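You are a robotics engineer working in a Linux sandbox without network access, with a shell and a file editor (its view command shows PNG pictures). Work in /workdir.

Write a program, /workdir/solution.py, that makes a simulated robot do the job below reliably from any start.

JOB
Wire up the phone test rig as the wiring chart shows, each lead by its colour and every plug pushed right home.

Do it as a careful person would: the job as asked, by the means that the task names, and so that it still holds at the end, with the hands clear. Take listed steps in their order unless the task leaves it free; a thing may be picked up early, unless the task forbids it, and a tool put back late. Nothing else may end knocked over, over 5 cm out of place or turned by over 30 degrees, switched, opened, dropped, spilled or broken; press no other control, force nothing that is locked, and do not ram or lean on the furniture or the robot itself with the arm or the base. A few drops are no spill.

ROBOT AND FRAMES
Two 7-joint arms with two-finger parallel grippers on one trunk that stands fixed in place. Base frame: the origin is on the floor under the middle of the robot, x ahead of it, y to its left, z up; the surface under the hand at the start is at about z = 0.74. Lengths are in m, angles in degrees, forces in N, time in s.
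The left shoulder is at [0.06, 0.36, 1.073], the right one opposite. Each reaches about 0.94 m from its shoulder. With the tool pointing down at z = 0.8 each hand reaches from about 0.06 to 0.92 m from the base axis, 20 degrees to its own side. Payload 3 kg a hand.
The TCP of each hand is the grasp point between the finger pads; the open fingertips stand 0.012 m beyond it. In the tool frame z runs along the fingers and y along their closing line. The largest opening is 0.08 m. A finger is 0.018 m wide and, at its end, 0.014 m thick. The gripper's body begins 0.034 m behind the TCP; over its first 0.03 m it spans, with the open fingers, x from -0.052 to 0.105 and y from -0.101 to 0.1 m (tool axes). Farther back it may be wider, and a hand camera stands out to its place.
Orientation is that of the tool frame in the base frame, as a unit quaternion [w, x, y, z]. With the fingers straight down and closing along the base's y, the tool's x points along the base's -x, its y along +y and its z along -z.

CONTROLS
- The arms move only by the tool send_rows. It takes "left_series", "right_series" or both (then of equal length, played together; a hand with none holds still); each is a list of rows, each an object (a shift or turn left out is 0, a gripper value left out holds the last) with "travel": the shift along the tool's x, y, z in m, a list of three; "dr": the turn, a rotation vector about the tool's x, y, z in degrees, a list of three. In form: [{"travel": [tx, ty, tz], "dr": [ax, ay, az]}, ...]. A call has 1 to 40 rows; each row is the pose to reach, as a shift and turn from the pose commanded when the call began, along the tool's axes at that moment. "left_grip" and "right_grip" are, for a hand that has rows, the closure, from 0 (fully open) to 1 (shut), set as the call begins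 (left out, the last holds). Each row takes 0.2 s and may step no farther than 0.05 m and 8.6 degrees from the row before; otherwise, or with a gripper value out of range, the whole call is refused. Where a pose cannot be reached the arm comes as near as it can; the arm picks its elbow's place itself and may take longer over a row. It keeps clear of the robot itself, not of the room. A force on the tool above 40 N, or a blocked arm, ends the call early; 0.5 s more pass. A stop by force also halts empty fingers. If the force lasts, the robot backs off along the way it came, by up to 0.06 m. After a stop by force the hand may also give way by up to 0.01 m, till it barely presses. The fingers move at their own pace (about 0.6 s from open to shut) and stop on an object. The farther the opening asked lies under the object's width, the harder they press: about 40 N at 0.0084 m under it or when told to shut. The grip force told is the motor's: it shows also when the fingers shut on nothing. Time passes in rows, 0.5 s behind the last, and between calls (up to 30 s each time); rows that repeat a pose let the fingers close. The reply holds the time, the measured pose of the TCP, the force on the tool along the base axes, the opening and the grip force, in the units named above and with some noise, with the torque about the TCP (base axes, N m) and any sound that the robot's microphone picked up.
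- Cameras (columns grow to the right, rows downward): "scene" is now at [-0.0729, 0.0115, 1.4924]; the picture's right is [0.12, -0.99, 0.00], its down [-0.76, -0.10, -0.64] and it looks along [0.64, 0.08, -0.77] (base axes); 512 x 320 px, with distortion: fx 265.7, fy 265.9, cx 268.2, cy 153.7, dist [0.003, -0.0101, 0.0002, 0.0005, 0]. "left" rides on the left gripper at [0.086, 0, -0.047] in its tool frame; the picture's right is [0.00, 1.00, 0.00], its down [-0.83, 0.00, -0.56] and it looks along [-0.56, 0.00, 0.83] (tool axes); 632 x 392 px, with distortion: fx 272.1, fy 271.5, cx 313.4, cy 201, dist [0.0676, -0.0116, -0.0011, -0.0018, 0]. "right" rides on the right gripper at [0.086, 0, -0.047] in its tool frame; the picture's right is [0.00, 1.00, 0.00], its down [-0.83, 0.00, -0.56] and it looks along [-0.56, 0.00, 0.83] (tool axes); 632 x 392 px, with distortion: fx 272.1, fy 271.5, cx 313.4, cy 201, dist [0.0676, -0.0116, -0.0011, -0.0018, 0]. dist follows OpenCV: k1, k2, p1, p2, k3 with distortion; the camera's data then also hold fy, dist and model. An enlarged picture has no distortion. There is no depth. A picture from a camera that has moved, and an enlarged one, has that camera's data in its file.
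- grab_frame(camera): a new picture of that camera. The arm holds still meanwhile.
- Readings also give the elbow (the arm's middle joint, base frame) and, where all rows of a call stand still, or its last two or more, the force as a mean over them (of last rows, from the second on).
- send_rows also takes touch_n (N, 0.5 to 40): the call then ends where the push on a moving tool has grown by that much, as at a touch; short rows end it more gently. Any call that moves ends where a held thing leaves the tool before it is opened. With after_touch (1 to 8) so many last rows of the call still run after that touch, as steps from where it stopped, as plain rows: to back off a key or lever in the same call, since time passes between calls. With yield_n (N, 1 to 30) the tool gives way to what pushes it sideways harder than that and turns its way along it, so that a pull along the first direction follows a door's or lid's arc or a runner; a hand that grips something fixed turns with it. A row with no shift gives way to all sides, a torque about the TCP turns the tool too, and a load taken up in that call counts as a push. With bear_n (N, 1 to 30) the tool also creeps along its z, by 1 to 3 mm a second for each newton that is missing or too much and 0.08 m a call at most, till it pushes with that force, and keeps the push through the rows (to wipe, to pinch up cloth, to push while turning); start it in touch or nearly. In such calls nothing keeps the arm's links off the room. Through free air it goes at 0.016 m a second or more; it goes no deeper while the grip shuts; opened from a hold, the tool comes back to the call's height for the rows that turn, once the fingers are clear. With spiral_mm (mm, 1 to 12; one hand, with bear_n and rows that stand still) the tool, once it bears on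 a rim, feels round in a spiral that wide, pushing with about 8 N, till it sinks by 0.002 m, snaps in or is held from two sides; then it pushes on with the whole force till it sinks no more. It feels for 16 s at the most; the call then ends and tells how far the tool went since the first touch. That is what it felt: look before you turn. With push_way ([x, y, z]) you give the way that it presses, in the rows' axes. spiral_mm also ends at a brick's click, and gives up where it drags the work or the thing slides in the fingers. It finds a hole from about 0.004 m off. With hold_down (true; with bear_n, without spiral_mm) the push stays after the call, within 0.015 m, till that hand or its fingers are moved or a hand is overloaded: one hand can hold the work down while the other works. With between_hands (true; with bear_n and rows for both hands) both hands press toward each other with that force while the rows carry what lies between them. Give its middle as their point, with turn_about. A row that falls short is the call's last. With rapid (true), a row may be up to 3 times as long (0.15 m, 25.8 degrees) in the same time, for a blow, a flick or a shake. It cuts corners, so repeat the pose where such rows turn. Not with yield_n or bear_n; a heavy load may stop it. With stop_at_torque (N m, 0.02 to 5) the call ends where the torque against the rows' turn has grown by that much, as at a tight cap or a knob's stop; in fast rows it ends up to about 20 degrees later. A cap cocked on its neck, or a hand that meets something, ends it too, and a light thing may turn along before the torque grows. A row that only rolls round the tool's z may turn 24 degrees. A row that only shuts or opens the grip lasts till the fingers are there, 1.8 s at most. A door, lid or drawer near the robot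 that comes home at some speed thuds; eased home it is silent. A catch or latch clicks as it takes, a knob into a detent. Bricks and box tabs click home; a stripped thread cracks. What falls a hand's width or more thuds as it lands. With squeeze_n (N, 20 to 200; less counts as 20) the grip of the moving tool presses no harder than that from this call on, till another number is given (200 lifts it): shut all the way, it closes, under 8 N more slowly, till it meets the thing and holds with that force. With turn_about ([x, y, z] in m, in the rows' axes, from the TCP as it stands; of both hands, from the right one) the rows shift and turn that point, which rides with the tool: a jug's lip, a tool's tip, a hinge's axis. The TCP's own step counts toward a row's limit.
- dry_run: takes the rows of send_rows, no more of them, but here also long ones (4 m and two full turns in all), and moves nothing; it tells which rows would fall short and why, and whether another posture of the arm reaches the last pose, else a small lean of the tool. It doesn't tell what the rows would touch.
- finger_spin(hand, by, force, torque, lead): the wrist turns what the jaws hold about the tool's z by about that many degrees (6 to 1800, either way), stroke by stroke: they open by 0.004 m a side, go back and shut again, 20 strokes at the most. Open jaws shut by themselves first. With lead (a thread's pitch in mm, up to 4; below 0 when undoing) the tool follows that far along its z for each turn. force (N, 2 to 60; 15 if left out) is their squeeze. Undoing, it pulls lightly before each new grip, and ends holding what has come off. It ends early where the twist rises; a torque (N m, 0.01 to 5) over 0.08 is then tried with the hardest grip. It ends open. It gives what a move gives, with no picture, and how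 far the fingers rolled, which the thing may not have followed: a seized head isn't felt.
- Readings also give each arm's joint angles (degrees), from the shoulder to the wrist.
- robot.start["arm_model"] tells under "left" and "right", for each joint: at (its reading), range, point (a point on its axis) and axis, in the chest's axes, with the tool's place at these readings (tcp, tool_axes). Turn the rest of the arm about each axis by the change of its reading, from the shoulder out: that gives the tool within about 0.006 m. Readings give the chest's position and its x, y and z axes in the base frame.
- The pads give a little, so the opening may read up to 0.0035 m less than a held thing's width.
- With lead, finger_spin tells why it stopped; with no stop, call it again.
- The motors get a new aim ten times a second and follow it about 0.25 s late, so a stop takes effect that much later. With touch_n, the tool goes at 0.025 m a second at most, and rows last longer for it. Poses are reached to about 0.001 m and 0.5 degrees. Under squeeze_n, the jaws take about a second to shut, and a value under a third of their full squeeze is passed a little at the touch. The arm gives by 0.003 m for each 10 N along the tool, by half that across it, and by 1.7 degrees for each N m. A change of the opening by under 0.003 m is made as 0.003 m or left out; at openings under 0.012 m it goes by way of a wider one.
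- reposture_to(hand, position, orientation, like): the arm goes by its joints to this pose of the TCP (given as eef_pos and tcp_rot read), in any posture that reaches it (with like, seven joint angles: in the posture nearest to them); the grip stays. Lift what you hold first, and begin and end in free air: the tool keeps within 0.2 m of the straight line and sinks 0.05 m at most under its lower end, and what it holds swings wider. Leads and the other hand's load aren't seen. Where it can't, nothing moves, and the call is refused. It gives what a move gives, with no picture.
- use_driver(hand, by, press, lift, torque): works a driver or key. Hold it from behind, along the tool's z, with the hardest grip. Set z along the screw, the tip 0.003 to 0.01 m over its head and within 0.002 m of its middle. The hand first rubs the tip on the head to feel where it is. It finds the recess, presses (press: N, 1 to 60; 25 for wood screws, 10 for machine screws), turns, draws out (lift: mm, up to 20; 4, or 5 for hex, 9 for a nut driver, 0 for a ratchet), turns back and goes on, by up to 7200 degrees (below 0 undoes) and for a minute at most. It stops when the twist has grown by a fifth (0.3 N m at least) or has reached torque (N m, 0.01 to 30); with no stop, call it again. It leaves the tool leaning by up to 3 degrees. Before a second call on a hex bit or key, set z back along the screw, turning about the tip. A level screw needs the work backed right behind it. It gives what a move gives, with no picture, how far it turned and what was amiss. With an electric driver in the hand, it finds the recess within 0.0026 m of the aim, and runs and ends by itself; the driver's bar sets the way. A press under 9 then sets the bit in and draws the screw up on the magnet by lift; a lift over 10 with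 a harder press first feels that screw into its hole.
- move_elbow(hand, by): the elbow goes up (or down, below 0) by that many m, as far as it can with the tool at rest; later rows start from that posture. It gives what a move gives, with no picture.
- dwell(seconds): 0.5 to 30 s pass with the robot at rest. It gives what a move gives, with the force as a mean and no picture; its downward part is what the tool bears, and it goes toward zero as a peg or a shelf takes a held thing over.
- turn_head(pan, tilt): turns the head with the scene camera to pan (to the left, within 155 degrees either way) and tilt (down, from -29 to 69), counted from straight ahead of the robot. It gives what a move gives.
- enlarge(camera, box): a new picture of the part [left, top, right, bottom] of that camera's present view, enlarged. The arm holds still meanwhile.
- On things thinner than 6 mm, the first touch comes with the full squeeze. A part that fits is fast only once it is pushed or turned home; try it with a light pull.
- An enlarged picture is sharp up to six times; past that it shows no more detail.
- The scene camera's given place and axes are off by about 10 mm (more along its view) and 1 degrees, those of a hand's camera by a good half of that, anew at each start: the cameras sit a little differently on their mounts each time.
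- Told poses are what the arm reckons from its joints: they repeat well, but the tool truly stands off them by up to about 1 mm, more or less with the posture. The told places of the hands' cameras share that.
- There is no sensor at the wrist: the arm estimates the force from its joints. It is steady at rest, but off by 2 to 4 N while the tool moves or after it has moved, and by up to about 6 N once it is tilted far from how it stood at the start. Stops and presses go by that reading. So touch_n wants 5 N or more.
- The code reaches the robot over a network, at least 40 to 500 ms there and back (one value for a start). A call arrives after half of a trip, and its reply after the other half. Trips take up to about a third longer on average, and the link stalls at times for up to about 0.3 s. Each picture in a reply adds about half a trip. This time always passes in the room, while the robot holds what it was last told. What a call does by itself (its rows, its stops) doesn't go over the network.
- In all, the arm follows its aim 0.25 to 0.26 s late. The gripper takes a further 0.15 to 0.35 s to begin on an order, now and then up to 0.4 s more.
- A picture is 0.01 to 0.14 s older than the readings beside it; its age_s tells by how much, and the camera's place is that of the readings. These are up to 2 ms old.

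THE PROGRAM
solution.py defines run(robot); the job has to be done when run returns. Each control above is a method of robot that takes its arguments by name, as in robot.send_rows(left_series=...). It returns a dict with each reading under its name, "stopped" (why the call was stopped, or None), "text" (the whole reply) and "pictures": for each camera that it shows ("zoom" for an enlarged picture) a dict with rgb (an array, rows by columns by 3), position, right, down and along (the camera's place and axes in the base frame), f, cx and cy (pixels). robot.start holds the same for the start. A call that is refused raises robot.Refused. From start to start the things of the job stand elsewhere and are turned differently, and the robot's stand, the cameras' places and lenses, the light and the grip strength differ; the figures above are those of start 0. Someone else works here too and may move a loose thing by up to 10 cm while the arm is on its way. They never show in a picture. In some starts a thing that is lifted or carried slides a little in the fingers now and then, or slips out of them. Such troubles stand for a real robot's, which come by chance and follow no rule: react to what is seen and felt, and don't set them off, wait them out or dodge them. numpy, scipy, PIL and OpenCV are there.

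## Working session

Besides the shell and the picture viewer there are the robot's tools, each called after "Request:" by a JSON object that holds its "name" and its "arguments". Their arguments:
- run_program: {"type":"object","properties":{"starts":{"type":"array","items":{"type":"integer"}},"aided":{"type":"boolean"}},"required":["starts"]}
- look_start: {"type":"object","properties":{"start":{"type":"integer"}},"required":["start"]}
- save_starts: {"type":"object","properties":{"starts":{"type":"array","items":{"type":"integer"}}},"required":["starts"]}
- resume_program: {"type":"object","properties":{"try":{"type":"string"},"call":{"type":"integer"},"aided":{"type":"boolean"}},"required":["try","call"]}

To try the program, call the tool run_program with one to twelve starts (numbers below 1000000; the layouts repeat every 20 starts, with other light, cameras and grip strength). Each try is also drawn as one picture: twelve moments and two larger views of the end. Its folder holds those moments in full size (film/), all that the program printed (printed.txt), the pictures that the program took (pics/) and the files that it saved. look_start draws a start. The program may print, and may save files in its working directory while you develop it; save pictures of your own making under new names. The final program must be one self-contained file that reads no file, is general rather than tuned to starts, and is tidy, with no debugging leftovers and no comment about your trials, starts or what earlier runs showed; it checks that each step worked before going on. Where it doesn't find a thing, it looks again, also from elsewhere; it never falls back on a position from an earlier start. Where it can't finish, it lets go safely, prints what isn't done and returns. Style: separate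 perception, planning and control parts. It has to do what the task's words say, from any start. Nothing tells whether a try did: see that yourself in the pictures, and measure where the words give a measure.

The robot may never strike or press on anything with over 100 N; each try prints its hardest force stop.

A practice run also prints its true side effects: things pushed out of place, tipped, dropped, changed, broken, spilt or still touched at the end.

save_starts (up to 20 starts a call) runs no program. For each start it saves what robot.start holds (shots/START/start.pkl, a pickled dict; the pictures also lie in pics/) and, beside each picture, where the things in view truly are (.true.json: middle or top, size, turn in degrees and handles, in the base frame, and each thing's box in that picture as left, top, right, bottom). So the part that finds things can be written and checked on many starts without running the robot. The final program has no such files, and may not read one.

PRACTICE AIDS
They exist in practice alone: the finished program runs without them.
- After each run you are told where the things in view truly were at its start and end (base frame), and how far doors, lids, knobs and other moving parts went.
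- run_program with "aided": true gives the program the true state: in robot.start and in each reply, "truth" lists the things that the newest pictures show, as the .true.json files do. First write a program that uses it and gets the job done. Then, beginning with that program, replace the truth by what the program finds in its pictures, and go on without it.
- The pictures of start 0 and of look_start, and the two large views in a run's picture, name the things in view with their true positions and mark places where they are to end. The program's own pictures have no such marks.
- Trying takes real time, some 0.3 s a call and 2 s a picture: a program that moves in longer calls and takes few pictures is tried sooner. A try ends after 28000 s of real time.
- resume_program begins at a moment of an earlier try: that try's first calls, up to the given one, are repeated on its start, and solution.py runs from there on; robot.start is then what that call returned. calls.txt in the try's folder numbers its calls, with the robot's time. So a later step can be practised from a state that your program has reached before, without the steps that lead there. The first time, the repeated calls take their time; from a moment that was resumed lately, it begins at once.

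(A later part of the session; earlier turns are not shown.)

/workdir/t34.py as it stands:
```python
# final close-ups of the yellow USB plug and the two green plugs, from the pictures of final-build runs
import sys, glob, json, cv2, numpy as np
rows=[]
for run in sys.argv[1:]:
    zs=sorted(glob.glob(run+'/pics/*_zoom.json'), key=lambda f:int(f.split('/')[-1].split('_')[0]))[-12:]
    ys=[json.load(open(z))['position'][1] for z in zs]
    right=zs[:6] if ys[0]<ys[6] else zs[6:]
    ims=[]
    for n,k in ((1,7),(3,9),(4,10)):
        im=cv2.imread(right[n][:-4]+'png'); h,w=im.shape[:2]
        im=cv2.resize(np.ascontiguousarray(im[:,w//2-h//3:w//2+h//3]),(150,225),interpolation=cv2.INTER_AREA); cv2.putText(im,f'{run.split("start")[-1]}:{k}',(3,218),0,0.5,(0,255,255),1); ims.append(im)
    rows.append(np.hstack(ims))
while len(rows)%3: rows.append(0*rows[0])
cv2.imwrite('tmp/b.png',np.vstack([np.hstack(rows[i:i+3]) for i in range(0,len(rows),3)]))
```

```bash
cd /workdir && python3 t34.py runs/055_*; cmp solution.py runs/055_start149/solution.py && cmp solution.py runs/054_start170/solution.py && echo "same file as run"; grep -nE "open\(|pickle|truth|DEBUG|import |sleep|start [0-9]|trial" solution.py; cat runs/05[45]_*/printed.txt | sort | uniq -c; grep -l "Going on" runs/05[45]_*/printed.txt
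```

```text
same file as run
6:from collections import namedtuple
8:import cv2
9:import numpy as np
10:from scipy import ndimage
11:from scipy.optimize import least_squares, linear_sum_assignment
12:from scipy.spatial.transform import Rotation
     20 All twelve plugs are home.
      3 Going on from a new look: the fingers didn't close on the blue lead alone.
      4 Going on from a new look: the fingers didn't close on the red lead alone.
      2 Going on from a new look: the left hand was stopped.
runs/054_start133/printed.txt
runs/054_start135/printed.txt
runs/054_start137/printed.txt
runs/055_start147/printed.txt
```

View /workdir/tmp/b.png

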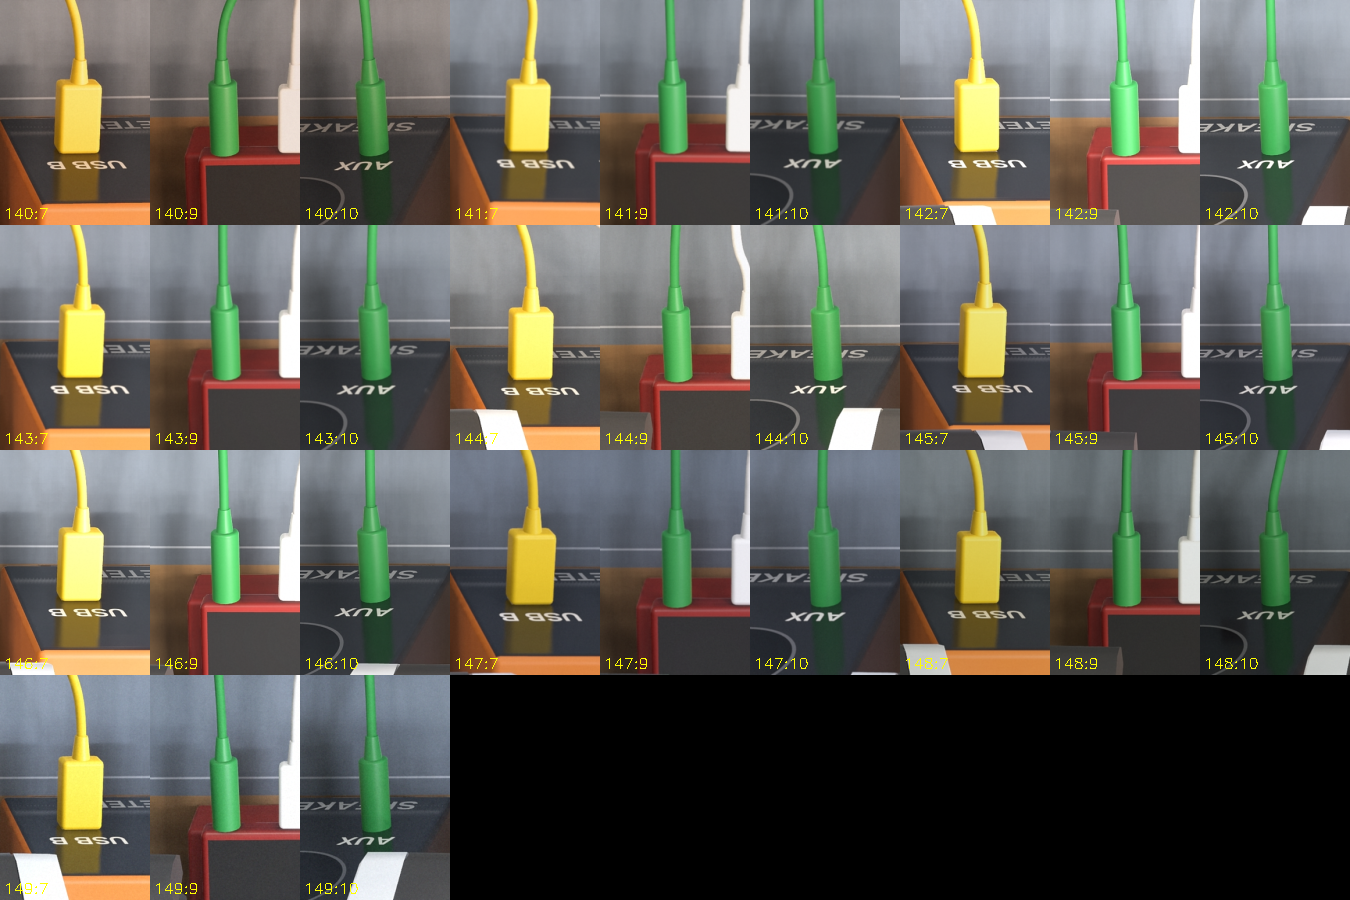

